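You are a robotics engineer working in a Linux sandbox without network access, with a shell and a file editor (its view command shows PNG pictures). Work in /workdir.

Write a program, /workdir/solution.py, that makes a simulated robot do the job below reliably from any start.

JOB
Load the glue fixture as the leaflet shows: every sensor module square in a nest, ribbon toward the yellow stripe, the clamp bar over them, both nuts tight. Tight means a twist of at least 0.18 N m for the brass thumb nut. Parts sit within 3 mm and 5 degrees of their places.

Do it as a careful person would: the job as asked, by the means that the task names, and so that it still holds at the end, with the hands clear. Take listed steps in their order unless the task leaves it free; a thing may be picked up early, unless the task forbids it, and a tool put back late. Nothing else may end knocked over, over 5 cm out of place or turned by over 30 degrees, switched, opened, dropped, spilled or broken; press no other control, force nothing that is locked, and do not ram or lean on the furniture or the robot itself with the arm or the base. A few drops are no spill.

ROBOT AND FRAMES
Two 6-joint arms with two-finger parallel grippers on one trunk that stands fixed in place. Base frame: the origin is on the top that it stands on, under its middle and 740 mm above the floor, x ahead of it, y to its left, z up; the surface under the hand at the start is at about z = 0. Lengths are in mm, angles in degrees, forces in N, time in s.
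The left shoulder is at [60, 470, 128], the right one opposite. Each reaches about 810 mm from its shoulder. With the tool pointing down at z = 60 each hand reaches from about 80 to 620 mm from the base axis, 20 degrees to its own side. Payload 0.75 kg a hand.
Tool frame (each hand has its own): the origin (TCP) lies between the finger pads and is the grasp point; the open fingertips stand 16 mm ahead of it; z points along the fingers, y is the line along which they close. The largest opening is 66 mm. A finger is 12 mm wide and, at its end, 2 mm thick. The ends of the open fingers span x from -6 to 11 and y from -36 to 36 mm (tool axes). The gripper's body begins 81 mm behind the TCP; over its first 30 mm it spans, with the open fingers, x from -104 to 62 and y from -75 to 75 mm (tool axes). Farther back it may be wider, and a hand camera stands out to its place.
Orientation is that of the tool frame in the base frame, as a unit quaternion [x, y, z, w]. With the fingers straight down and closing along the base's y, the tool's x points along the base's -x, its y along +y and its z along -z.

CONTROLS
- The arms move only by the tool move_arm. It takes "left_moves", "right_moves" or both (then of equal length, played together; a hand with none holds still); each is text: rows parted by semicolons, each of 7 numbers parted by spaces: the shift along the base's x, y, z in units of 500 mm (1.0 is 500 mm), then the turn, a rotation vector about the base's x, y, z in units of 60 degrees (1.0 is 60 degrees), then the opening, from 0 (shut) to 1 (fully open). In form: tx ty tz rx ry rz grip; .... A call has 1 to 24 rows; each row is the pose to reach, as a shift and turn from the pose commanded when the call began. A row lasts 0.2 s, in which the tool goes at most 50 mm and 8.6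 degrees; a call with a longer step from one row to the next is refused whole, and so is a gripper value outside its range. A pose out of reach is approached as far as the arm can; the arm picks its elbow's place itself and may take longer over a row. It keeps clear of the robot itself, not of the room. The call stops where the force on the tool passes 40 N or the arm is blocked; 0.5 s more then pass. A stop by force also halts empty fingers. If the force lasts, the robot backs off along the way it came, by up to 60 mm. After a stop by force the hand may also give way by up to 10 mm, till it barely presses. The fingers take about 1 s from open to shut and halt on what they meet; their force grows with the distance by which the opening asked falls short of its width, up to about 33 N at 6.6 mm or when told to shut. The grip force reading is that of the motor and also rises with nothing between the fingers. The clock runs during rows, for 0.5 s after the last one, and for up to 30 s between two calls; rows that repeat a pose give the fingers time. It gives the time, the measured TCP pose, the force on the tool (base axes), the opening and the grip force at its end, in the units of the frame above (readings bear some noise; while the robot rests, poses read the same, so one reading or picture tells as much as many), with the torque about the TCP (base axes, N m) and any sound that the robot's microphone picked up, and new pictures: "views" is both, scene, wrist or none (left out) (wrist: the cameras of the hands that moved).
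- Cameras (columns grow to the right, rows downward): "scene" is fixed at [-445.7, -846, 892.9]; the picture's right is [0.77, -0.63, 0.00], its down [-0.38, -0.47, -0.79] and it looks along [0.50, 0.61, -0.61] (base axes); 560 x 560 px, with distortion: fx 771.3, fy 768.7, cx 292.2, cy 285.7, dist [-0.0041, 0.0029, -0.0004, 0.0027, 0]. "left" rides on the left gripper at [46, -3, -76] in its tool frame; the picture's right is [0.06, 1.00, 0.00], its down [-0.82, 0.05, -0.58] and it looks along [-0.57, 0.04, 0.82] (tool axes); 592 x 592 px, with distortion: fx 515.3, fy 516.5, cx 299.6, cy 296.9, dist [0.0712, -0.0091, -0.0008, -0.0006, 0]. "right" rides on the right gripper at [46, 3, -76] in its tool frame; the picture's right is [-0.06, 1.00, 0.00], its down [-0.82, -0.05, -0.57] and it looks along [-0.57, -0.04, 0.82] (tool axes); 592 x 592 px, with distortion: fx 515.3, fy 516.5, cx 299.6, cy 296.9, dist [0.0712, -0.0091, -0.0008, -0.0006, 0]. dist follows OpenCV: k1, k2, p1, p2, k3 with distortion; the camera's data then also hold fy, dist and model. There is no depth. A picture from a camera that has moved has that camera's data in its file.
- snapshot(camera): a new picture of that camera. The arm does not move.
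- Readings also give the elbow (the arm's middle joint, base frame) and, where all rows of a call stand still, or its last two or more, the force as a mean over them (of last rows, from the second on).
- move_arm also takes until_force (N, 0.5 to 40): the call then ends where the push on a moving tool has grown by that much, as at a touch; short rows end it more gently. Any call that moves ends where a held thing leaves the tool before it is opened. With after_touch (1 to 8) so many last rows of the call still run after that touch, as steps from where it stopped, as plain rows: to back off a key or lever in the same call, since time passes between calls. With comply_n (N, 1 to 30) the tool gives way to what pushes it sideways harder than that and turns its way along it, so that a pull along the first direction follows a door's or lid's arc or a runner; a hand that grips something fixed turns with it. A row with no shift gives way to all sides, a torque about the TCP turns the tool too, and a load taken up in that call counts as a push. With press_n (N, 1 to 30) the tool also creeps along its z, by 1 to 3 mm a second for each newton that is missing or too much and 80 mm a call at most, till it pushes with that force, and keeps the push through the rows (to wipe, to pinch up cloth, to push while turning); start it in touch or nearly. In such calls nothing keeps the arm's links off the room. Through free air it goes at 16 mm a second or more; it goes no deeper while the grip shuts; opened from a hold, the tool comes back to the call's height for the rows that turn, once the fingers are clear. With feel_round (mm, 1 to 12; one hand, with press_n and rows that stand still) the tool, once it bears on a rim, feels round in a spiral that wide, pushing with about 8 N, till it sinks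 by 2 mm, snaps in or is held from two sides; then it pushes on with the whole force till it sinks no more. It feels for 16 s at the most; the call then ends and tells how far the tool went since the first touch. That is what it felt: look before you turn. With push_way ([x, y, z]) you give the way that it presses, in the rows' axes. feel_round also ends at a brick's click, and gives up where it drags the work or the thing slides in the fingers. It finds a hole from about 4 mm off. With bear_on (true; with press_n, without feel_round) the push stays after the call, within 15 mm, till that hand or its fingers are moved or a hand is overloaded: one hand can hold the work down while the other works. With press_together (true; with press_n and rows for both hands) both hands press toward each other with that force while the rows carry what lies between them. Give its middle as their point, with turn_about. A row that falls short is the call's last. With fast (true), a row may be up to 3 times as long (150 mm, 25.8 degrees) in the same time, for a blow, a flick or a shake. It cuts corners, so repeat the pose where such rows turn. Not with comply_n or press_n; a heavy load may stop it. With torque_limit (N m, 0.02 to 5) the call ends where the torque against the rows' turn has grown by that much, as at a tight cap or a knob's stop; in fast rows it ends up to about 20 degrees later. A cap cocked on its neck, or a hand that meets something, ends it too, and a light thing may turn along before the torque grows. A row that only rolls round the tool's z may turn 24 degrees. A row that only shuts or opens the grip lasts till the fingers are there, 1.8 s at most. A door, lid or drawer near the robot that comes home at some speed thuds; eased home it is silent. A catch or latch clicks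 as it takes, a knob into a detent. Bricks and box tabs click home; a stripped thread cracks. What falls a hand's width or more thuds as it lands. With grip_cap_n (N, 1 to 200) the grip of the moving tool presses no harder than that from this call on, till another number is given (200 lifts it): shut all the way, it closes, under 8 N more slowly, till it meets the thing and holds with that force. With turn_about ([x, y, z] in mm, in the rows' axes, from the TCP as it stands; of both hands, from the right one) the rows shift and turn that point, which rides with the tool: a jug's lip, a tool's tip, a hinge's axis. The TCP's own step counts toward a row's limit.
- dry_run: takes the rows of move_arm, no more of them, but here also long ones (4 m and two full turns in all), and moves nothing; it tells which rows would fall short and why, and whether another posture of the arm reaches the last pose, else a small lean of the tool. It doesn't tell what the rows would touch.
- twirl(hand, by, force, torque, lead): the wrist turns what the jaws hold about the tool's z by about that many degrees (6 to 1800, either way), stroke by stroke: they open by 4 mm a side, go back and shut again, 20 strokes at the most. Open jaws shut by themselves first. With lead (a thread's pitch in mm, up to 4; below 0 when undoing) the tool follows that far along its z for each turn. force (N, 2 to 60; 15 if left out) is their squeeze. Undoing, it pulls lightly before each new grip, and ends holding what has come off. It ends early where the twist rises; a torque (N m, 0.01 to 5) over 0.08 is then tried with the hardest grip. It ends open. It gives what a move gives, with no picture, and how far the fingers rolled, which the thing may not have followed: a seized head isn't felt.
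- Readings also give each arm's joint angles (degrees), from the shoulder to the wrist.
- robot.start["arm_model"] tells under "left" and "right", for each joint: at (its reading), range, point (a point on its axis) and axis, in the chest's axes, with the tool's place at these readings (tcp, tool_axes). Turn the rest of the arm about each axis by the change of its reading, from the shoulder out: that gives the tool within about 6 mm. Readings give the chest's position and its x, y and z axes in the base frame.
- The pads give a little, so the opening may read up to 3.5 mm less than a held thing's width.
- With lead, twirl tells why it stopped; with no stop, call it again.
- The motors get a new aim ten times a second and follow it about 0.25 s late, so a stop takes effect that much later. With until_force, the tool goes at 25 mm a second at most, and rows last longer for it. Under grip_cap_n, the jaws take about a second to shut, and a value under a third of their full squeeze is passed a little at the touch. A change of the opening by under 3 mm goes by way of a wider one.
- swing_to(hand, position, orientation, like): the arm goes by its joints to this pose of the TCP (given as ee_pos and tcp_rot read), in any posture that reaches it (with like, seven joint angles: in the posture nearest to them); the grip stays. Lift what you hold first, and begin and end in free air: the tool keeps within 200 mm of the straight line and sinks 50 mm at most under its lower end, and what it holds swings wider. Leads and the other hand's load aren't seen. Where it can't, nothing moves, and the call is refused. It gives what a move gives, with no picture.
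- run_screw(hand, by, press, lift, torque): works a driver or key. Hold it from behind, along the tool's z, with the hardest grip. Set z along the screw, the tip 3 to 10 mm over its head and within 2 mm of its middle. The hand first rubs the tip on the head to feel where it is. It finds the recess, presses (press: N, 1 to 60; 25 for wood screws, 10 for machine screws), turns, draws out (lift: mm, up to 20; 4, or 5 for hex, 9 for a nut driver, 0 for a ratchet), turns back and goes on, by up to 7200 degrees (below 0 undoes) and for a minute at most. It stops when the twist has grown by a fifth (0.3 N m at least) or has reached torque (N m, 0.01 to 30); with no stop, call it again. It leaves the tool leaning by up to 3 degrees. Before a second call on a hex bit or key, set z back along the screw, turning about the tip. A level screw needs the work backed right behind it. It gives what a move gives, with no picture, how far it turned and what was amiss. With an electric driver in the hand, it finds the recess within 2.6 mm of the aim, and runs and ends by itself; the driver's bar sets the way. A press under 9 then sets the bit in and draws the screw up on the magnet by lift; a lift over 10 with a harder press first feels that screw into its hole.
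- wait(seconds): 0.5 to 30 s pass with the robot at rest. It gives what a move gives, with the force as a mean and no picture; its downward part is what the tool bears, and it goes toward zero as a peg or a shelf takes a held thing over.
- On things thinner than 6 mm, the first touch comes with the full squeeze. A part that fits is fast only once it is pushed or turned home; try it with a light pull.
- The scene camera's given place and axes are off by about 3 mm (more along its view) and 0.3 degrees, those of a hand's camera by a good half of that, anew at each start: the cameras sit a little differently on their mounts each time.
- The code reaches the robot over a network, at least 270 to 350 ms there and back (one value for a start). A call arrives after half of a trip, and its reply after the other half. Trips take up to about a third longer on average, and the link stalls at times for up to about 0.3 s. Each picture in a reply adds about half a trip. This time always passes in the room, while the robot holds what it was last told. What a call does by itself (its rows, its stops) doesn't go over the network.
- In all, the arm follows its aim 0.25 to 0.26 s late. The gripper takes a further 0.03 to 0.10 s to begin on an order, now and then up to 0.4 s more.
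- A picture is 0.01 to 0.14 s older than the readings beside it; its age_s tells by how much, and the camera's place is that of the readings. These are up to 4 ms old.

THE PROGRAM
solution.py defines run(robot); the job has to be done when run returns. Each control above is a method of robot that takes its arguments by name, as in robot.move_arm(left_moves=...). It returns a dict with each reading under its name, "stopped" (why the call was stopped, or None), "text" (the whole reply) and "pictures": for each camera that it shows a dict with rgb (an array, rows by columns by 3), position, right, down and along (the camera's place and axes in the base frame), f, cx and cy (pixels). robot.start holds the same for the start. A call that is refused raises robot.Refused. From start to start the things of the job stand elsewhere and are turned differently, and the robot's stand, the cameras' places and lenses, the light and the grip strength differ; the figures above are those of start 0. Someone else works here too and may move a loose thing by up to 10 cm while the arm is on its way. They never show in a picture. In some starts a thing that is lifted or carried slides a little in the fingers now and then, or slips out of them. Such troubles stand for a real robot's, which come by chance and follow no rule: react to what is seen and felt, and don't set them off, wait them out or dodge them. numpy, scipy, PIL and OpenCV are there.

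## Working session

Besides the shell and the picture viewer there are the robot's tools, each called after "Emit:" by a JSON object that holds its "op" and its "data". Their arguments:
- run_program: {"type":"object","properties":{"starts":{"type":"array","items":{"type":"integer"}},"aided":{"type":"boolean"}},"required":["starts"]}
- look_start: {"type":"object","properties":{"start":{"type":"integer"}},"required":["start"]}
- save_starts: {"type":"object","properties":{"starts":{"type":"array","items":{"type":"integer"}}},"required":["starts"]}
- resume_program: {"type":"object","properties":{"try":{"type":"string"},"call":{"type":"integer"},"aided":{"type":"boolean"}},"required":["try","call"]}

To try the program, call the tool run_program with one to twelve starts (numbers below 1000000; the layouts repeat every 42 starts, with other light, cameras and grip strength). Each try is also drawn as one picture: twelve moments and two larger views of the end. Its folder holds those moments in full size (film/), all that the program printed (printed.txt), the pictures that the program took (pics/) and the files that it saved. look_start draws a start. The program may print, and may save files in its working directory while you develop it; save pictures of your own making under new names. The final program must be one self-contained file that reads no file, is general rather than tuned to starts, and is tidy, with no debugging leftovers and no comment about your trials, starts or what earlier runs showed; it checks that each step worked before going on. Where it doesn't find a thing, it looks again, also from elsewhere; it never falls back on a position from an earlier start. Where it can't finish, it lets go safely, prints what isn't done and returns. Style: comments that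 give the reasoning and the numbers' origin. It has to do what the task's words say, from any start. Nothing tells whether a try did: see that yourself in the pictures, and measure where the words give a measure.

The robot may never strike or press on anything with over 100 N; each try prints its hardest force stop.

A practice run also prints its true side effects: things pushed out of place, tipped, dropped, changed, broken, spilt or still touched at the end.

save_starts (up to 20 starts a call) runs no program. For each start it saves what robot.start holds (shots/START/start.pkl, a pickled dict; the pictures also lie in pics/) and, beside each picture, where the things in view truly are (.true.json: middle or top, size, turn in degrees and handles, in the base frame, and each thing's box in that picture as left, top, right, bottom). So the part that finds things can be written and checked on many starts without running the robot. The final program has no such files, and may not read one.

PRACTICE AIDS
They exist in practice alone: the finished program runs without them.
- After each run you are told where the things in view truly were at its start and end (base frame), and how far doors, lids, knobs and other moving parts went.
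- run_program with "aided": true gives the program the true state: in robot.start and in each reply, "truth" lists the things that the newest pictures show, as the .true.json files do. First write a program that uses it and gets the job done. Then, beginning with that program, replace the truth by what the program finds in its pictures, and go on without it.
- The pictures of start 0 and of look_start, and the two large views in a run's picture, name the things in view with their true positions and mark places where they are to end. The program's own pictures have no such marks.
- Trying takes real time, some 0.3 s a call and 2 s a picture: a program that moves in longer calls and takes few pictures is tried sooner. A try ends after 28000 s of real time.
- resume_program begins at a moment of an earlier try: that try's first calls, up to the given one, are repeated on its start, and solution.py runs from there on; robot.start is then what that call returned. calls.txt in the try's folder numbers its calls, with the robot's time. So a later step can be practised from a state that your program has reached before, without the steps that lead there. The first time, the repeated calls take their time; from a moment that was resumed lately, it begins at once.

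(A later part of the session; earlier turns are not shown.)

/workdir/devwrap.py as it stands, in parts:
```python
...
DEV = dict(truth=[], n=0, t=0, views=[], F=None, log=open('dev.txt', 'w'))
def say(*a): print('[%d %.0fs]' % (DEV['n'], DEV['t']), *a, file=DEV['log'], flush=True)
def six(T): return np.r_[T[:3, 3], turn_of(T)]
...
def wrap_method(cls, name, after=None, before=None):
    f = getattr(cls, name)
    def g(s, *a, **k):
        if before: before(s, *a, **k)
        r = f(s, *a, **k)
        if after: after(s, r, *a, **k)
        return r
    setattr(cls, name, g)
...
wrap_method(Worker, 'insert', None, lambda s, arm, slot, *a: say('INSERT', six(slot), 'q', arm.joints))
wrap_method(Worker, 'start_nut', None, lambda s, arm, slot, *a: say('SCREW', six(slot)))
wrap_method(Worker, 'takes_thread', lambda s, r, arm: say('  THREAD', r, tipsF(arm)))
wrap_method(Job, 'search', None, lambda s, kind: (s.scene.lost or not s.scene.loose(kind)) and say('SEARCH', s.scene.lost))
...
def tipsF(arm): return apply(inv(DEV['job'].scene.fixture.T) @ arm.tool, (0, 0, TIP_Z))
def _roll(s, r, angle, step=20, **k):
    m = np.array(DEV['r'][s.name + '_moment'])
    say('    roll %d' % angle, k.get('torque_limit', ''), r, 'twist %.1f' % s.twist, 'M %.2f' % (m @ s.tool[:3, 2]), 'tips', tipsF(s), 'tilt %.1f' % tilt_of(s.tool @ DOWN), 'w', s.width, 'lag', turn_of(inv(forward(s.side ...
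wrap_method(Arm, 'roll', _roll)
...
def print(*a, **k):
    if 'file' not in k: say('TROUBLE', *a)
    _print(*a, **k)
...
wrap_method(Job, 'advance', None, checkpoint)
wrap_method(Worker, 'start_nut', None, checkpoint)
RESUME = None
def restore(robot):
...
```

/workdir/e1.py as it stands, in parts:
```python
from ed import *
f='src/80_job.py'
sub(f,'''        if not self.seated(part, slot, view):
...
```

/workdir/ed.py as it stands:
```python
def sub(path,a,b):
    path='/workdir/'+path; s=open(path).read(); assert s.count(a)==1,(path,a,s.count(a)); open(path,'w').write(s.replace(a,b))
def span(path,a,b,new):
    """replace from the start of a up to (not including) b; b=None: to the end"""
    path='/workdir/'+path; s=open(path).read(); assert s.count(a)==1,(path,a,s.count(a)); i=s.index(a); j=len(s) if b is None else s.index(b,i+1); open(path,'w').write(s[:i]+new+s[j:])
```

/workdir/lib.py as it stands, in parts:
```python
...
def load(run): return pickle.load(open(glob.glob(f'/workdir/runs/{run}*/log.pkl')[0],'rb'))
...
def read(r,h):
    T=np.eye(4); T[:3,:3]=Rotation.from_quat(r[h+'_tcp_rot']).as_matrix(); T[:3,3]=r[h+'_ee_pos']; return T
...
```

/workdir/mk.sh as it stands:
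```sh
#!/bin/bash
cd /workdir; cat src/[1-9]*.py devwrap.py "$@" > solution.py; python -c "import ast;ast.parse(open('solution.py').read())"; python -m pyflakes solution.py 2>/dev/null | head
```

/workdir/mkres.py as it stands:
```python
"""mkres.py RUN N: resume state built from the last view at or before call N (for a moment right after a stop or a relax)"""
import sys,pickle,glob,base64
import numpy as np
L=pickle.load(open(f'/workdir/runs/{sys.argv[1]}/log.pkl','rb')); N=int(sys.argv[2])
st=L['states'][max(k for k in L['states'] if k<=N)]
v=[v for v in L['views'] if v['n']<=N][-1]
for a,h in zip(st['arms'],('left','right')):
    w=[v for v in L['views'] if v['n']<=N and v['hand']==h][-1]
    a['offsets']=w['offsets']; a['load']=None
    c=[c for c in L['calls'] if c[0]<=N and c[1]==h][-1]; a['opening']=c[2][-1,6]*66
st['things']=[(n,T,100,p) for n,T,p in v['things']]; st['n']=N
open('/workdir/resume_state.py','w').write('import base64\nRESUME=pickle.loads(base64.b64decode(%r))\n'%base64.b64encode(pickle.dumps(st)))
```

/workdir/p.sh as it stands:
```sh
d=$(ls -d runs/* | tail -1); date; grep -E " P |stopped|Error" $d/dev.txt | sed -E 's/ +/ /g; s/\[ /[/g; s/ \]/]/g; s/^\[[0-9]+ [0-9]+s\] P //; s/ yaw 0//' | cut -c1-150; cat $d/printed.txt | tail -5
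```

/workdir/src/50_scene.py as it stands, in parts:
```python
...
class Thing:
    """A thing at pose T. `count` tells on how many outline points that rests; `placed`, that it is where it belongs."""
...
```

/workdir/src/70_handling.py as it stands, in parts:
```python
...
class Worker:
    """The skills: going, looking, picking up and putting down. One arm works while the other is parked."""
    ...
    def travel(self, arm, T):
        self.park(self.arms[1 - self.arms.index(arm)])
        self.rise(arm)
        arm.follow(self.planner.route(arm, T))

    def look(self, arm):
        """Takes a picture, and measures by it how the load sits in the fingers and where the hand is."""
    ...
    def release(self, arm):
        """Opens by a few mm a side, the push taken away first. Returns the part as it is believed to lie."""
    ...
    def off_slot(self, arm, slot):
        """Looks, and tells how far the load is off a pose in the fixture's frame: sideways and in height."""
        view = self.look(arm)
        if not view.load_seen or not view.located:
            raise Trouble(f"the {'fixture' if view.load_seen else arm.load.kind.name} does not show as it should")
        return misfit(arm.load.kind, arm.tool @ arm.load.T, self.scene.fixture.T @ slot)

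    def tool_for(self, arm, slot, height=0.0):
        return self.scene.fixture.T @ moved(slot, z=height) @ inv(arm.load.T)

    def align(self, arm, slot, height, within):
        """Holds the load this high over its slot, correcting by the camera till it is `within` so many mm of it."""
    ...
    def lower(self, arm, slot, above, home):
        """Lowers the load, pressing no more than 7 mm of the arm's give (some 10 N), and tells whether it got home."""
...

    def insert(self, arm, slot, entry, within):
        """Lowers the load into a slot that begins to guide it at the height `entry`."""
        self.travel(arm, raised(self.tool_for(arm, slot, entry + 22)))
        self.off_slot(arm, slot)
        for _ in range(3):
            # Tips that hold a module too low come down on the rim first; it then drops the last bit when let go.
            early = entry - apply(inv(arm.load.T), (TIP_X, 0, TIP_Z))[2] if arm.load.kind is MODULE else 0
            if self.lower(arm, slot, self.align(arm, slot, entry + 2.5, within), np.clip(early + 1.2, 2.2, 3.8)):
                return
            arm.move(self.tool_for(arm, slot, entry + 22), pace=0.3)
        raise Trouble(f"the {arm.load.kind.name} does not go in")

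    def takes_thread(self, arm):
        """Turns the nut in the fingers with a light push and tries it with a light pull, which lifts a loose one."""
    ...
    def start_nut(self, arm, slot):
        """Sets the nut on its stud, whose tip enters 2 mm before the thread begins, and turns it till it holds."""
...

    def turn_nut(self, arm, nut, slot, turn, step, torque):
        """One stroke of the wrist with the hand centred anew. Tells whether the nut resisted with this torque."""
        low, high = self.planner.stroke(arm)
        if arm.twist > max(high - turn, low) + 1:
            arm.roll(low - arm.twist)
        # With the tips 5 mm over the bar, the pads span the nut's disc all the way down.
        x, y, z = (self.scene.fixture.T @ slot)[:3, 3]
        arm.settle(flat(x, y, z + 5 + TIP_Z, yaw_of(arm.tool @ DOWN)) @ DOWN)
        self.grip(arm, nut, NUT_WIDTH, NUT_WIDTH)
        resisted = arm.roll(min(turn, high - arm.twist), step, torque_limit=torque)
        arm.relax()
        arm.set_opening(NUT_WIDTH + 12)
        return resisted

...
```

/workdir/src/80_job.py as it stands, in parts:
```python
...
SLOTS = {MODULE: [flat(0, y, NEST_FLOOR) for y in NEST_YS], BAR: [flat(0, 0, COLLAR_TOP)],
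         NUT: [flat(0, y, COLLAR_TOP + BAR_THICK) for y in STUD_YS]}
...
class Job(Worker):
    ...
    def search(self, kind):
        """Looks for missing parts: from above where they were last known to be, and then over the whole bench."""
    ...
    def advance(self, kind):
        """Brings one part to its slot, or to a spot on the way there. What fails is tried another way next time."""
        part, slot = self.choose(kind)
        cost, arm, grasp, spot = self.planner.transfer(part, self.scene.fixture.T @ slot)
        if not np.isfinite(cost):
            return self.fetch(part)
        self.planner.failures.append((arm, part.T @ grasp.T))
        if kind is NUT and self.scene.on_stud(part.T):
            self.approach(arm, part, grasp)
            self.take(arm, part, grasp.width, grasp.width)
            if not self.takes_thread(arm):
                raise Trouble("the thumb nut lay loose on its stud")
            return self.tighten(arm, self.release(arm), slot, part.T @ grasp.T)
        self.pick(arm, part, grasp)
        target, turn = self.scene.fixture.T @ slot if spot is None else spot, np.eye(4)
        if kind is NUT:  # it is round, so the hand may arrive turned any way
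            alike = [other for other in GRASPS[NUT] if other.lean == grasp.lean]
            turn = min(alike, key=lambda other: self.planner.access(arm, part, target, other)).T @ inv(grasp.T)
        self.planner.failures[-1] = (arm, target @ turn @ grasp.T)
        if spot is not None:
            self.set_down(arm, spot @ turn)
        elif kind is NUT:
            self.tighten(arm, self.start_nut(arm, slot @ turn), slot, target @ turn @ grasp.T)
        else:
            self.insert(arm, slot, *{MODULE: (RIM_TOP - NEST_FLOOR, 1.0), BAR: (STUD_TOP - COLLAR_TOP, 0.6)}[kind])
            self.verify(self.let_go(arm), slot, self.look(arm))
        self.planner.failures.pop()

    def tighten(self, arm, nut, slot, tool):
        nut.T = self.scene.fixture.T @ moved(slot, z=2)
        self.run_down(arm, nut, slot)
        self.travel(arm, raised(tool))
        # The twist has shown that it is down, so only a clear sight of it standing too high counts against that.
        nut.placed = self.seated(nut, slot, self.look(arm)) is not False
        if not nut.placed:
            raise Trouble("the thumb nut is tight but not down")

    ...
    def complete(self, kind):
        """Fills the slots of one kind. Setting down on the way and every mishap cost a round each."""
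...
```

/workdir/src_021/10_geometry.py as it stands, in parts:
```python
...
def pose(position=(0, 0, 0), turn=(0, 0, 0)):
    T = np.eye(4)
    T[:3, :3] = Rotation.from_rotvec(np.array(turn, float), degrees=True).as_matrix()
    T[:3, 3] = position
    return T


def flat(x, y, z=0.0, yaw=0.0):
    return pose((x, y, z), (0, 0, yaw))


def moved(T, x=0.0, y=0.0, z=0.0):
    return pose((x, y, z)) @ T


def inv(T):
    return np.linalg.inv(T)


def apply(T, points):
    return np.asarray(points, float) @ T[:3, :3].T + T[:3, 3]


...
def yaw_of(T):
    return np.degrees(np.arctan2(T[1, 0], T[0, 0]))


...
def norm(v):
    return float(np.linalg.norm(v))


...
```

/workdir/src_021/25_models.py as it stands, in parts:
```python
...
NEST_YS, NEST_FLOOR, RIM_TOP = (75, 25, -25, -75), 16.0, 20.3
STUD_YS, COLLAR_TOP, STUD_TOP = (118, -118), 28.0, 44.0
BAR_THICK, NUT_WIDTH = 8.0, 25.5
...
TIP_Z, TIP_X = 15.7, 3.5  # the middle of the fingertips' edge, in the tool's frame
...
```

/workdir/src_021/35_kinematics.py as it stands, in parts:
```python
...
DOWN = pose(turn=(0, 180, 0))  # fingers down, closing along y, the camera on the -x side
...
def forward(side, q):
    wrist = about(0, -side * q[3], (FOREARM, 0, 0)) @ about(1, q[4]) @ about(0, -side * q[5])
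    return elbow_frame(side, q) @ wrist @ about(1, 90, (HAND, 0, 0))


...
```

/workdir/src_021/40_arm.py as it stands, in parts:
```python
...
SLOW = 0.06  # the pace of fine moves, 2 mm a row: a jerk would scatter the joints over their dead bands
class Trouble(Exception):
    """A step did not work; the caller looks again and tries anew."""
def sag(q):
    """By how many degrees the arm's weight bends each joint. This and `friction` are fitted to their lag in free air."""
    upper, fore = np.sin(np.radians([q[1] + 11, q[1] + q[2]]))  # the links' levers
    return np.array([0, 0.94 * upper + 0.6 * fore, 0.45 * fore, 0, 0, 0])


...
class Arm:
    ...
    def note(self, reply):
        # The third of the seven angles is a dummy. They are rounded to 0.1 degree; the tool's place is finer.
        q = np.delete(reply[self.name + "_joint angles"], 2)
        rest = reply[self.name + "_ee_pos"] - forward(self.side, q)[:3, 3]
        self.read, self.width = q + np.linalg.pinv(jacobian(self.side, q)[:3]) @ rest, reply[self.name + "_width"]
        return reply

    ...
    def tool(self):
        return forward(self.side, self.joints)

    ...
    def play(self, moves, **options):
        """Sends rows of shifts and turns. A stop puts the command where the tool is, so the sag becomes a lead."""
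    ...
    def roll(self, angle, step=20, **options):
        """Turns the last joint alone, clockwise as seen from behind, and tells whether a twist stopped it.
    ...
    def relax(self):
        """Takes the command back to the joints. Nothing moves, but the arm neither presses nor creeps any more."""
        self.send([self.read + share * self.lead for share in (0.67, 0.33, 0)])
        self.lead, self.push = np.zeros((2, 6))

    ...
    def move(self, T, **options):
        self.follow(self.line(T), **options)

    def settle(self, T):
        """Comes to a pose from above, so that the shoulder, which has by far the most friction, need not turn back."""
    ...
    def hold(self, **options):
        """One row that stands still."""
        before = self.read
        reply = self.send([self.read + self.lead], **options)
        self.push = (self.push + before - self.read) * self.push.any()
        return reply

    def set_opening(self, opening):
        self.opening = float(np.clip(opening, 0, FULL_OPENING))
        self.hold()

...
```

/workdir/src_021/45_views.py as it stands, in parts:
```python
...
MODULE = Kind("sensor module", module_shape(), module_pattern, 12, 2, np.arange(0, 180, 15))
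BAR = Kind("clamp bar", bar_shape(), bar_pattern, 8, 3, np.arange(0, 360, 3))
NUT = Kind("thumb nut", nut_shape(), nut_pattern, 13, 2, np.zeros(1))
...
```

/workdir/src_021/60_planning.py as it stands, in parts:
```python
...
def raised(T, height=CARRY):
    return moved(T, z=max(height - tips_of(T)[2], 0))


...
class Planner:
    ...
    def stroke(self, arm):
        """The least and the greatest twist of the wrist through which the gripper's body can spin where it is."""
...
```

```bash
cd /workdir && for r in 022_start2 022_start4 022_start14 022_start15 021_start1 021_start22 021_start9 021_start6 021_start30; do echo $r; grep -E "roll .*(True|roll 14)|roll 14" runs/$r/dev.txt | sed -E 's/ +/ /g; s/([0-9]\.[0-9]{3})[0-9]+/\1/; s/tips.*w / w /; s/lag.*//' | head -16; done
```

```text
022_start2
[400 970s] roll 318 0.08 True twist -73.1 M 0.17  w 24.7 
[411 990s] roll 14 0.27 False twist -60.7 M -0.06  w 24.2 
[420 1007s] roll 14 0.263 True twist -49.2 M 0.05  w 24.0 
[431 1026s] roll 14 0.257 True twist -47.8 M 0.12  w 24.0 
[545 1301s] roll 319 0.08 True twist -101.5 M 0.19  w 24.8 
[553 1317s] roll 14 0.27 False twist -88.8 M -0.10  w 24.3 
[562 1333s] roll 14 0.263 True twist -81.9 M 0.11  w 24.4 
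[574 1354s] roll 14 0.257 True twist -78.0 M 0.05  w 24.2 
022_start4
[342 784s] roll 319 0.08 True twist -55.3 M 0.14  w 24.7 
[351 800s] roll 14 0.27 True twist -48.8 M 0.01  w 24.4 
[361 818s] roll 14 0.263 True twist -48.5 M 0.14  w 24.5 
[509 1116s] roll 320 0.08 True twist -109.4 M 0.09  w 24.6 
[518 1134s] roll 14 0.27 False twist -97.3 M -0.24  w 24.7 
[528 1151s] roll 14 0.263 True twist -93.3 M -0.00  w 24.7 
[535 1161s] roll 14 0.257 True twist -90.6 M 0.20  w 24.6 
022_start14
[367 908s] roll 319 0.08 True twist -63.9 M 0.11  w 24.2 
[374 922s] roll 14 0.27 False twist -52.2 M -0.28  w 24.3 
[386 947s] roll 14 0.263 False twist -38.8 M -0.18  w 24.9 
[394 963s] roll 14 0.257 False twist -23.9 M -0.12  w 24.6 
[400 974s] roll 14 0.250 True twist -16.1 M 0.07  w 24.6 
[412 996s] roll 320 0.08 True twist -158.4 M 0.11  w 25.0 
[420 1011s] roll 14 0.244 False twist -146.2 M -0.08  w 25.0 
[429 1030s] roll 14 0.238 True twist -133.4 M 0.02  w 24.7 
[593 1385s] roll 319 0.08 True twist -63.1 M 0.16  w 24.4 
[605 1408s] roll 14 0.27 False twist -51.3 M -0.25  w 24.3 
[612 1421s] roll 14 0.263 False twist -37.8 M -0.30  w 24.8 
[618 1432s] roll 14 0.257 False twist -22.8 M -0.18  w 24.4 
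[624 1443s] roll 14 0.250 True twist -14.1 M 0.03  w 24.2 
[637 1466s] roll 322 0.08 True twist -160.5 M 0.13  w 24.9 
[646 1483s] roll 14 0.244 False twist -147.6 M -0.04  w 24.7 
[653 1496s] roll 14 0.238 False twist -135.1 M -0.28  w 24.4 
022_start15
[380 950s] roll 319 0.08 True twist -60.9 M 0.13  w 24.9 
[386 961s] roll 14 0.27 False twist -48.7 M -0.08  w 24.4 
[397 981s] roll 14 0.263 True twist -40.4 M -0.00  w 24.3 
[410 1002s] roll 14 0.257 True twist -37.0 M 0.03  w 24.3 
[566 1295s] roll 319 0.08 True twist -101.5 M 0.04  w 24.7 
[576 1312s] roll 14 0.27 False twist -90.0 M -0.12  w 24.8 
[582 1324s] roll 14 0.263 False twist -76.1 M -0.25  w 24.4 
[589 1336s] roll 14 0.257 True twist -68.4 M 0.06  w 24.2 
[597 1348s] roll 14 0.250 True twist -65.3 M 0.15  w 24.1 
021_start1
[347 796s] roll 320 0.08 True twist -62.1 M 0.20  w 24.5 
[353 807s] roll 14 0.27 False twist -50.5 M -0.26  w 24.2 
[365 830s] roll 14 0.263 False twist -37.1 M -0.24  w 25.0 
[371 840s] roll 14 0.257 False twist -22.2 M -0.10  w 24.8 
[380 855s] roll 14 0.250 False twist -8.4 M -0.29  w 24.5 
[391 874s] roll 321 0.08 True twist -160.2 M 0.07  w 24.4 
[404 896s] roll 14 0.244 False twist -148.2 M -0.21  w 24.9 
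[412 911s] roll 14 0.238 False twist -134.0 M -0.08  w 24.2 
[418 920s] roll 14 0.231 True twist -129.4 M 0.09  w 24.3 
[431 942s] roll 14 0.225 True twist -125.6 M 0.11  w 24.7 
[546 1219s] roll 320 0.08 True twist -91.5 M 0.15  w 25.0 
[552 1229s] roll 14 0.27 False twist -79.2 M -0.14  w 24.4 
[562 1248s] roll 14 0.263 False twist -66.0 M -0.27  w 24.2 
[570 1263s] roll 14 0.257 False twist -51.4 M -0.34  w 24.9 
[579 1281s] roll 14 0.250 False twist -38.2 M -0.13  w 24.3 
[588 1297s] roll 322 0.08 True twist -157.1 M 0.14  w 24.6 
021_start22
[331 780s] roll 320 0.08 True twist 73.0 M 0.19  w 24.5 
[337 790s] roll 14 0.27 True twist 77.4 M 0.09  w 24.6 
[348 810s] roll 14 0.263 False twist 90.9 M -0.10  w 24.4 
[357 826s] roll 14 0.257 False twist 103.7 M -0.13  w 24.3 
[364 838s] roll 14 0.250 True twist 110.7 M 0.07  w 24.3 
[471 1107s] roll 318 0.08 True twist -81.2 M 0.11  w 24.8 
[479 1121s] roll 14 0.27 False twist -69.1 M -0.12  w 24.4 
[492 1146s] roll 14 0.263 False twist -55.5 M -0.32  w 24.3 
[498 1156s] roll 14 0.257 True twist -47.6 M 0.08  w 24.5 
[509 1176s] roll 14 0.250 False twist -35.5 M -0.30  w 24.3 
[520 1195s] roll 320 0.08 True twist -157.8 M 0.23  w 24.8 
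[533 1218s] roll 14 0.244 False twist -146.4 M -0.13  w 24.5 
[541 1234s] roll 14 0.238 True twist -139.8 M 0.09  w 24.6 
021_start9
[369 865s] roll 319 0.08 True twist -62.4 M 0.09  w 24.3 
[379 884s] roll 14 0.27 False twist -50.7 M -0.18  w 24.5 
[391 906s] roll 14 0.263 False twist -37.3 M -0.29  w 24.8 
[401 924s] roll 14 0.257 False twist -22.5 M -0.17  w 25.2 
[408 938s] roll 14 0.250 True twist -9.9 M 0.01  w 24.4 
[420 962s] roll 320 0.08 True twist -159.3 M 0.17  w 24.3 
[432 982s] roll 14 0.244 True twist -157.7 M 0.08  w 24.4 
[581 1274s] roll 318 0.08 True twist -61.8 M 0.06  w 24.7 
[590 1291s] roll 14 0.27 False twist -52.3 M -0.33  w 24.5 
[597 1304s] roll 14 0.263 False twist -38.0 M -0.18  w 24.8 
[603 1316s] roll 14 0.257 False twist -24.7 M -0.28  w 24.2 
[609 1328s] roll 14 0.250 False twist -9.6 M -0.17  w 25.2 
[618 1344s] roll 322 0.08 True twist -158.0 M 0.35  w 24.5 
[625 1358s] roll 14 0.244 False twist -146.7 M -0.22  w 24.2 
[632 1370s] roll 14 0.238 True twist -142.3 M 0.04  w 24.6 
[642 1386s] roll 14 0.231 True twist -140.3 M 0.01  w 24.3 
021_start6
[420 974s] roll 322 0.08 True twist -76.3 M 0.05  w 24.5 
[430 992s] roll 14 0.27 True twist -66.9 M 0.08  w 24.5 
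[435 999s] roll 14 0.263 True twist -66.1 M 0.08  w 24.7 
[535 1247s] roll 319 0.08 True twist -96.8 M 0.16  w 24.5 
[545 1266s] roll 14 0.27 False twist -85.4 M -0.29  w 24.9 
[551 1277s] roll 14 0.263 False twist -71.1 M -0.18  w 24.1 
[558 1290s] roll 14 0.257 True twist -64.9 M 0.08  w 24.3 
[568 1307s] roll 14 0.250 True twist -61.3 M 0.05  w 23.9 
021_start30
[354 811s] roll 318 0.08 True twist 96.6 M 0.26  w 24.3 
[363 827s] roll 14 0.27 True twist 100.1 M 0.06  w 24.2 
[373 845s] roll 14 0.263 True twist 103.2 M 0.06  w 24.2 
[481 1119s] roll 320 0.08 True twist -83.0 M 0.16  w 24.5 
[488 1133s] roll 14 0.27 False twist -70.9 M -0.25  w 24.4 
[499 1152s] roll 14 0.263 True twist -68.2 M 0.10  w 24.1 
[504 1161s] roll 14 0.257 True twist -62.1 M 0.02  w 24.4 
```

```bash
cd /workdir && grep -E "PICK|SCREW|stopped" runs/022_start4/dev.txt | tail -12 | cut -c1-150; python mkres.py 022_start4 342
cat > probe_head.py <<'E'
def nut_yaw(arm):
    arm.hold(views='wrist')
    c = [t for t in DEV['truth'] if t['name'] == 'brass thumb nut' and t['centre'][2] > 30]
    return c[0]['yaw'] if c else None
def still(arm, n=10):
    r = arm.play([np.zeros(6)] * n); R = forward(arm.side, arm.read)[:3, :3]
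    return np.array(r[arm.name + '_moment']) @ R[:, 2], np.array(r[arm.name + '_wrist_force']) @ R
def now():
    r = DEV['r']; R = forward(arm.side, arm.read)[:3, :3]
    return np.array(r[arm.name + '_moment']) @ R[:, 2]
def setup(robot):
    global job, arm, slot, nut
    job = restore(robot); arm = min(job.arms, key=lambda a: a.tool[2, 3])
    arm.facing, arm.lead, arm.push = forward(arm.side, arm.read), sag(arm.read), np.zeros(6)
    slot = min(SLOTS[NUT], key=lambda s: norm((job.scene.fixture.T @ s - arm.tool)[:2, 3])); nut = Thing(NUT, job.scene.fixture.T @ slot); job.scene.things.append(nut)
def centre(h=4, x0=0, y0=0, shut=True):
    arm.relax(); arm.set_opening(NUT_WIDTH + 12)
    job.look(arm)
    x, y, z = (job.scene.fixture.T @ slot)[:3, 3]
    T = flat(x, y, z + h + TIP_Z, yaw_of(arm.tool @ DOWN)) @ DOWN @ pose((-x0, -y0, 0))
    arm.settle(T)
    if abs(arm.tool[2, 3] - T[2, 3]) > 1.2: arm.settle(T)
    if shut: arm.set_opening(0)
def rep(tag, pic=True):
    M0 = now()
    M, F = still(arm)
    rel = apply(inv(arm.tool) @ job.scene.fixture.T @ slot, (0, 0, 10))
    say('P', tag, 'tw %.1f' % arm.twist, 'M0 %.3f' % M0, 'M %.3f' % M, 'yaw', pic and nut_yaw(arm), 'w', arm.width, 'g', DEV['r'][arm.name + '_grasp_force'], 'nut', rel, 'F', F)
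def resync():
    arm.note(DEV['r']); arm.facing, arm.lead, arm.push = forward(arm.side, arm.read), sag(arm.read), np.zeros(6)
def undo(a=45):
    centre(); arm.roll(-a, 5); rep('undone')
E
cat > probe.py <<'E'
def dev_main(robot):
    setup(robot)
    rep('start')
    for cyc in range(2):
        undo(50); 
        if cyc: undo(40)
        centre()
        for k in range(22):
            arm.roll(4, 2); rep('cw')
        centre()
        for k in range(8):
            arm.roll(4, 2); rep('cw2')
    arm.relax()
E
./mk.sh resume_state.py probe_head.py probe.py
```

```text
[201 459s] PICK right clamp bar [ 238.6 -474.4    1.1   -0.6   -1.1   30.4] lean 0 width 45.8
[244 545s] PICK right thumb nut [ 141.4 -254.7   -1.3   -0.2    0.1    0. ] lean 0 width 25.5
[255 569s] SCREW [  0. 118.  36.   0.   0. -60.]
[342 784s] move_arm stopped: stopped in row 12 (right hand): the torque grew by the amount asked; the commanded pose is now the measured one
[351 800s] move_arm stopped: stopped in row 7 (right hand): the torque grew by the amount asked; the commanded pose is now the measured one
[361 818s] move_arm stopped: stopped in row 3 (right hand): the torque grew by the amount asked; the commanded pose is now the measured one
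[367 831s] PICK right thumb nut [ 291.7 -307.1   -2.6   -0.3    0.     0. ] lean 0 width 25.5
[408 856s] PICK right thumb nut [ 223.3 -333.5   -2.4   -0.6    0.7   -0. ] lean 0 width 25.5
[420 890s] SCREW [   0. -118.   36.    0.    0.   90.]
[509 1116s] move_arm stopped: stopped in row 7 (right hand): the torque grew by the amount asked; the commanded pose is now the measured one
[528 1151s] move_arm stopped: stopped in row 5 (right hand): the torque grew by the amount asked; the commanded pose is now the measured one
[535 1161s] move_arm stopped: stopped in row 4 (right hand): the torque grew by the amount asked; the commanded pose is now the measured one
```

Emit:
{"op": "resume_program", "data": {"try": "022_start4", "call": 342, "aided": true}}

```text
start 4: the program ran to its end; ended at 717 s after 3 calls; force stops 0; side effects: none; picture: runs/029_start4/film.png
truly, at the start (base frame, mm): sensor module middle [378.0, 343.0, 14.0], turned -103.0 degrees; sensor module middle [149.0, 121.0, 14.0], turned 120.0 degrees; sensor module middle [369.0, 217.0, 14.0], turned -47.0 degrees; sensor module middle [262.0, -76.0, 33.0], turned -81.0 degrees; clamp bar middle [237.0, -478.0, 4.0], turned -60.0 degrees; brass thumb nut middle [293.0, -303.0, 8.0], turned -42.0 degrees; brass thumb nut middle [143.0, -255.0, 8.0], turned -77.0 degrees; leaflet middle [527.0, -8.0, 133.0], turned -87.0 degrees; blue carrier tray middle [260.0, 235.0, 4.0], turned -90.0 degrees
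truly, at the end (base frame, mm): sensor module middle [261.0, -125.0, 30.0], turned 0.0 degrees; clamp bar middle [260.0, -50.0, 32.0], turned -90.0 degrees; brass thumb nut middle [293.0, -303.0, 8.0], turned -42.0 degrees; blue carrier tray middle [260.0, 235.0, 4.0], turned -90.0 degrees; leaflet middle [527.0, -8.0, 133.0], turned -87.0 degrees
Traceback (most recent call last):
  File "solution.py", line 1872, in run
    try: dev_main(Spy(robot))
         ~~~~~~~~^^^^^^^^^^^^
  File "solution.py", line 1912, in dev_main
    rep('start')
    ~~~^^^^^^^^^
  File "solution.py", line 1902, in rep
    M0 = now()
  File "solution.py", line 1887, in now
    return np.array(r[arm.name + '_moment']) @ R[:, 2]
                    ~^^^^^^^^^^^^^^^^^^^^^^
KeyError: 'right_moment'
```

```bash
cd /workdir && ./p.sh
```

```text
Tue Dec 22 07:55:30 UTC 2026
KeyError: 'right_moment'
KeyError: 'right_moment'
  File "solution.py", line 1887, in now
    return np.array(r[arm.name + '_moment']) @ R[:, 2]
                    ~^^^^^^^^^^^^^^^^^^^^^^
KeyError: 'right_moment'
```

```bash
cd /workdir && sed -i "s/^    rep('start')/    arm.hold(); rep('start')/" probe.py && ./mk.sh resume_state.py probe_head.py probe.py
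```

```text
(no output)
```

Emit:
{"op": "resume_program", "data": {"try": "022_start4", "call": 342, "aided": true}}

```text
start 4: the program ran to its end; ended at 745 s after 20 calls; force stops 0; side effects: gf fixture is still touched; picture: runs/030_start4/film.png
truly, at the start (base frame, mm): sensor module middle [378.0, 343.0, 14.0], turned -103.0 degrees; sensor module middle [149.0, 121.0, 14.0], turned 120.0 degrees; sensor module middle [369.0, 217.0, 14.0], turned -47.0 degrees; sensor module middle [262.0, -76.0, 33.0], turned -81.0 degrees; clamp bar middle [237.0, -478.0, 4.0], turned -60.0 degrees; brass thumb nut middle [293.0, -303.0, 8.0], turned -42.0 degrees; brass thumb nut middle [143.0, -255.0, 8.0], turned -77.0 degrees; leaflet middle [527.0, -8.0, 133.0], turned -87.0 degrees; blue carrier tray middle [260.0, 235.0, 4.0], turned -90.0 degrees
truly, at the end (base frame, mm): sensor module middle [261.0, -125.0, 30.0], turned 0.0 degrees; clamp bar middle [260.0, -50.0, 32.0], turned -90.0 degrees; brass thumb nut middle [293.0, -303.0, 8.0], turned -42.0 degrees; blue carrier tray middle [260.0, 235.0, 4.0], turned -90.0 degrees; leaflet middle [527.0, -8.0, 133.0], turned -87.0 degrees
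undo(50);
    ~~~~^^^^
  File "solution.py", line 1909, in undo
    centre(); arm.roll(-a, 5); rep('undone')
              ~~~~~~~~^^^^^^^
  File "solution.py", line 1792, in g
    r = f(s, *a, **k)
  File "solution.py", line 638, in roll
    if self.play([np.r_[0, 0, 0, turn * self.facing[:3, 2]] for turn in turns], **options)["stopped"]:
       ~~~~~~~~~^^^^^^^^^^^^^^^^^^^^^^^^^^^^^^^^^^^^^^^^^^^^^^^^^^^^^^^^^^^^^^^^^^^^^^^^^^
  File "solution.py", line 622, in play
    raise Trouble(f"the {self.name} arm was stopped ({stopped})")
<run_path>.Trouble: the right arm was stopped (out of reach)
```

```bash
cd /workdir && ./p.sh
```

```text
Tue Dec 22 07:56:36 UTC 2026
start tw -173.6 M0 0.167 M 0.166 yaw None w 5.4 g 33.4 nut [1.8 -0.3 7.2] F [-3.7 0.5 1.1]
 if self.play([np.r_[0, 0, 0, turn * self.facing[:3, 2]] for turn in turns], **options)["stopped"]:
 raise Trouble(f"the {self.name} arm was stopped ({stopped})")
<run_path>.Trouble: the right arm was stopped (out of reach)
 if self.play([np.r_[0, 0, 0, turn * self.facing[:3, 2]] for turn in turns], **options)["stopped"]:
 raise Trouble(f"the {self.name} arm was stopped ({stopped})")
<run_path>.Trouble: the right arm was stopped (out of reach)
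       ~~~~~~~~~^^^^^^^^^^^^^^^^^^^^^^^^^^^^^^^^^^^^^^^^^^^^^^^^^^^^^^^^^^^^^^^^^^^^^^^^^^
  File "solution.py", line 622, in play
    raise Trouble(f"the {self.name} arm was stopped ({stopped})")
<run_path>.Trouble: the right arm was stopped (out of reach)
```

```bash
cd /workdir && cat res.py ed.py && python - <<'E'
import re,glob,numpy as np
D=[]
for f in sorted(glob.glob('runs/02[012]*/dev.txt')):
    L=open(f).read().split('\n')
    for i,l in enumerate(L):
        if 'off_slot' in l and i>2 and 'thumb nut' in L[i-2] and 'true' in L[i-2]:
            t=np.array(re.search(r'true \[([^\]]*)\]',L[i-2]).group(1).split(),float)
            a=np.array(re.search(r'off_slot \[([^\]]*)\]',l).group(1).split(),float)
            if t[2]<50: D.append((a[1]+36-t[2],t[2],f[5:16]))
e=np.array([d[0] for d in D]); print(len(e),e.mean(),e.std(),np.sort(e).round(1))
E
```

```text
import sys,pickle,base64,glob
D=pickle.load(open(glob.glob(f'/workdir/runs/{sys.argv[1]}/log.pkl')[0],'rb'))
if len(sys.argv)<3: print(list(D['states'])); sys.exit()
open('/workdir/resume_state.py','w').write('\nimport base64\nRESUME = pickle.loads(base64.b64decode(%r))\n'%base64.b64encode(pickle.dumps(D['states'][int(sys.argv[2])])))
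def sub(path,a,b):
    path='/workdir/'+path; s=open(path).read(); assert s.count(a)==1,(path,a,s.count(a)); open(path,'w').write(s.replace(a,b))
def span(path,a,b,new):
    """replace from the start of a up to (not including) b; b=None: to the end"""
    path='/workdir/'+path; s=open(path).read(); assert s.count(a)==1,(path,a,s.count(a)); i=s.index(a); j=len(s) if b is None else s.index(b,i+1); open(path,'w').write(s[:i]+new+s[j:])
61 1.137704918032787 3.081151793070738 [-0.2 -0.1 -0.1 -0.1 -0.1  0.   0.   0.   0.   0.1  0.1  0.1  0.1  0.1
  0.1  0.1  0.1  0.2  0.2  0.2  0.3  0.3  0.3  0.3  0.4  0.4  0.4  0.4
  0.5  0.5  0.5  0.5  0.6  0.6  0.6  0.6  0.6  0.6  0.7  0.7  0.7  0.7
  0.7  0.7  0.7  0.7  0.8  0.8  0.8  0.8  0.8  0.8  1.   1.   1.   1.
  1.   1.  14.1 14.8 14.9]
```

```bash
cd /workdir && cp -r src src_022 && python - <<'E'
from ed import *
span('src/70_handling.py','    def insert(self, arm, slot, entry, within):','    def turn_nut(','''    def insert(self, arm, slot):
        """Lowers the load into its slot; a nut only over its stud's tip, which enters 2.5 mm before the thread begins."""
        kind = arm.load.kind
        entry = (RIM_TOP if kind is MODULE else STUD_TOP) - slot[2, 3]  # the height from which the slot guides it
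        self.travel(arm, raised(self.tool_for(arm, slot, entry + 22)))
        self.off_slot(arm, slot)
        for _ in range(3):
            # Tips that hold a module too low come down on the rim first; it then drops the last bit when let go.
            early = entry - apply(inv(arm.load.T), (TIP_X, 0, TIP_Z))[2]
            within, home = {MODULE: (1.0, np.clip(early + 1.2, 2.2, 3.8)), BAR: (0.6, 2.2), NUT: (0.5, entry - 0.8)}[kind]
            if self.lower(arm, slot, self.align(arm, slot, entry + 2.5, within), home):
                return
            arm.move(self.tool_for(arm, slot, entry + 22), pace=0.3)
        raise Trouble(f"the {kind.name} does not go in")

    def start_thread(self, arm):
        """Turns the nut in the fingers onto the thread with a light push, as far as the wrist goes, and lets go."""
        arm.move(moved(arm.aim, z=-3), touching=True, pace=SLOW)
        arm.roll(max(self.planner.stroke(arm)[1] - arm.twist, 3), 10, torque_limit=0.12)
        return self.release(arm)

''')
sub('src/80_job.py','''            if not self.takes_thread(arm):
                raise Trouble("the thumb nut lay loose on its stud")
            return self.tighten(arm, self.release(arm), slot, part.T @ grasp.T)
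''','''            return self.tighten(arm, slot, part.T @ grasp.T)
''')
sub('src/80_job.py','''            self.tighten(arm, self.start_nut(arm, slot @ turn), slot, target @ turn @ grasp.T)
        else:
            self.insert(arm, slot, *{MODULE: (RIM_TOP - NEST_FLOOR, 1.0), BAR: (STUD_TOP - COLLAR_TOP, 0.6)}[kind])
''','''            self.insert(arm, slot @ turn)
            self.tighten(arm, slot, target @ turn @ grasp.T)
        else:
            self.insert(arm, slot)
''')
sub('src/80_job.py','''    def tighten(self, arm, nut, slot, tool):
''','''    def tighten(self, arm, slot, tool):
        nut = self.start_thread(arm)
''')
sub('devwrap.py',"wrap_method(Worker, 'start_nut', None, lambda s, arm, slot, *a: say('SCREW', six(slot)))\n","")
sub('devwrap.py',"wrap_method(Worker, 'takes_thread', lambda s, r, arm: say('  THREAD', r, tipsF(arm)))","wrap_method(Worker, 'start_thread', None, lambda s, arm: say('SCREW', tipsF(arm)))")
sub('devwrap.py',"wrap_method(Worker, 'start_nut', None, checkpoint)","wrap_method(Worker, 'insert', None, checkpoint)")
sub('devwrap.py',"'M %.2f' % (m @ s.tool[:3, 2])","'M %.2f' % (m @ forward(s.side, s.read)[:3, 2])")
E
python res.py 022_start4; python res.py 022_start4 244
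cat > probe.py <<'E'
_st = Worker.start_thread
def st(s, a):
    global arm, slot
    arm = a; slot = min(SLOTS[NUT], key=lambda s: norm((job.scene.fixture.T @ s - arm.tool)[:2, 3]))
    arm.hold(); rep('lowered')
    arm.relax(); arm.move(moved(arm.tool, z=6), touching=True, pace=SLOW); rep('pulled')
    say('P', job.off_slot(arm, slot))
    arm.relax()
    return _st(s, a)
Worker.start_thread = st
def rd(s, a, nut, sl):
    while not s.turn_nut(arm, nut, slot, 360, 10, 0.08): pass
    arm.roll(40 - arm.twist) if arm.twist < -60 else None
    arm.roll(-10 - arm.twist)
    arm.hold(); rep('start')
    for cyc in range(2):
        undo(50)
        if cyc: undo(50)
        centre()
        for k in range(22):
            arm.roll(4, 2); rep('cw')
        centre()
        for k in range(8):
            arm.roll(4, 2); rep('cw2')
    arm.relax(); arm.set_opening(40)
    raise KeyError
Worker.run_down = rd
def dev_main(robot):
    global job
    job = restore(robot)
    job.complete(NUT)
E
./mk.sh resume_state.py probe_head.py probe.py
```

```text
[34, 81, 116, 155, 191, 244, 255, 367, 374, 420]
```

Emit:
{"op": "resume_program", "data": {"try": "022_start4", "call": 244, "aided": true}}

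```text
start 4: the program ran to its end; ended at 1935 s after 658 calls; force stops 13, the hardest at 46 N; side effects: gf bar is still touched; gf nut is still touched; picture: runs/031_start4/film.png
truly, at the start (base frame, mm): sensor module middle [378.0, 343.0, 14.0], turned -103.0 degrees; sensor module middle [149.0, 121.0, 14.0], turned 120.0 degrees; sensor module middle [369.0, 217.0, 14.0], turned -47.0 degrees; sensor module middle [262.0, -76.0, 33.0], turned -81.0 degrees; clamp bar middle [237.0, -478.0, 4.0], turned -60.0 degrees; brass thumb nut middle [293.0, -303.0, 8.0], turned -42.0 degrees; brass thumb nut middle [143.0, -255.0, 8.0], turned -77.0 degrees; leaflet middle [527.0, -8.0, 133.0], turned -87.0 degrees; blue carrier tray middle [260.0, 235.0, 4.0], turned -90.0 degrees
truly, at the end (base frame, mm): sensor module middle [260.0, 26.0, 30.0], turned 0.0 degrees; sensor module middle [261.0, -75.0, 31.0], turned 1.0 degrees; sensor module middle [260.0, -26.0, 30.0], turned 0.0 degrees; sensor module middle [261.0, -125.0, 30.0], turned 0.0 degrees; clamp bar middle [260.0, -50.0, 48.0], turned -92.0 degrees; brass thumb nut middle [293.0, -303.0, 8.0], turned -42.0 degrees; brass thumb nut middle [260.0, 67.0, 60.0], turned -165.0 degrees; blue carrier tray middle [260.0, 235.0, 4.0], turned -90.0 degrees; leaflet middle [527.0, -8.0, 133.0], turned -87.0 degrees
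e from after the stop); the commanded pose is now the measured one)
Trying anew: the left arm was stopped (stopped in row 4 (left hand): the force on the tool passed its limit at 42 N (the readings are from after the stop); the commanded pose is now the measured one)
Trying anew: the left arm was stopped (stopped in row 5 (left hand): the force on the tool passed its limit at 40 N (the readings are from after the stop); the commanded pose is now the measured one)
Trying anew: the left arm was stopped (stopped in row 10 (left hand): the force on the tool passed its limit at 40 N (the readings are from after the stop); the commanded pose is now the measured one)
Trying anew: the left arm was stopped (stopped in row 4 (left hand): the force on the tool passed its limit at 46 N (the readings are from after the stop); the commanded pose is now the measured one)
Trying anew: the left arm was stopped (stopped in row 5 (left hand): the force on the tool passed its limit at 40 N (the readings are from after the stop); the commanded pose is now the measured one)
Trying anew: the left arm was stopped (stopped in row 5 (left hand): the force on the tool passed its limit at 42 N (the readings are from after the stop); the commanded pose is now the measured one)
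Trying anew: the left arm was stopped (stopped in row 2 (left hand): the force on the tool passed its limit at 40 N (the readings are from after the stop); the commanded pose is now the measured one)
Trying anew: the thumb nut is not where it was
Trying anew: the right arm was stopped (stopped in row 5 (right hand): the force on the tool passed its limit at 41 N (the readings are from after the stop); the commanded pose is now the measured one)
Trying anew: the right arm was stopped (stopped in row 2 (right hand): the force on the tool passed its limit at 42 N (the readings are from after the stop); the commanded pose is now the measured one)
Trying anew: the right arm was stopped (stopped in row 5 (right hand): the force on the tool passed its limit at 40 N (the readings are from after the stop); the commanded pose is now the measured one)
Traceback (most recent call last):
  File "solution.py", line 1855, in run
    try: dev_main(Spy(robot))
         ~~~~~~~~^^^^^^^^^^^^
  File "solution.py", line 1924, in dev_main
    job.complete(NUT)
    ~~~~~~~~~~~~^^^^^
  File "solution.py", line 1720, in complete
    raise Trouble(f"a {kind.name} is not in its place")
<run_path>.Trouble: a thumb nut is not in its place
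```

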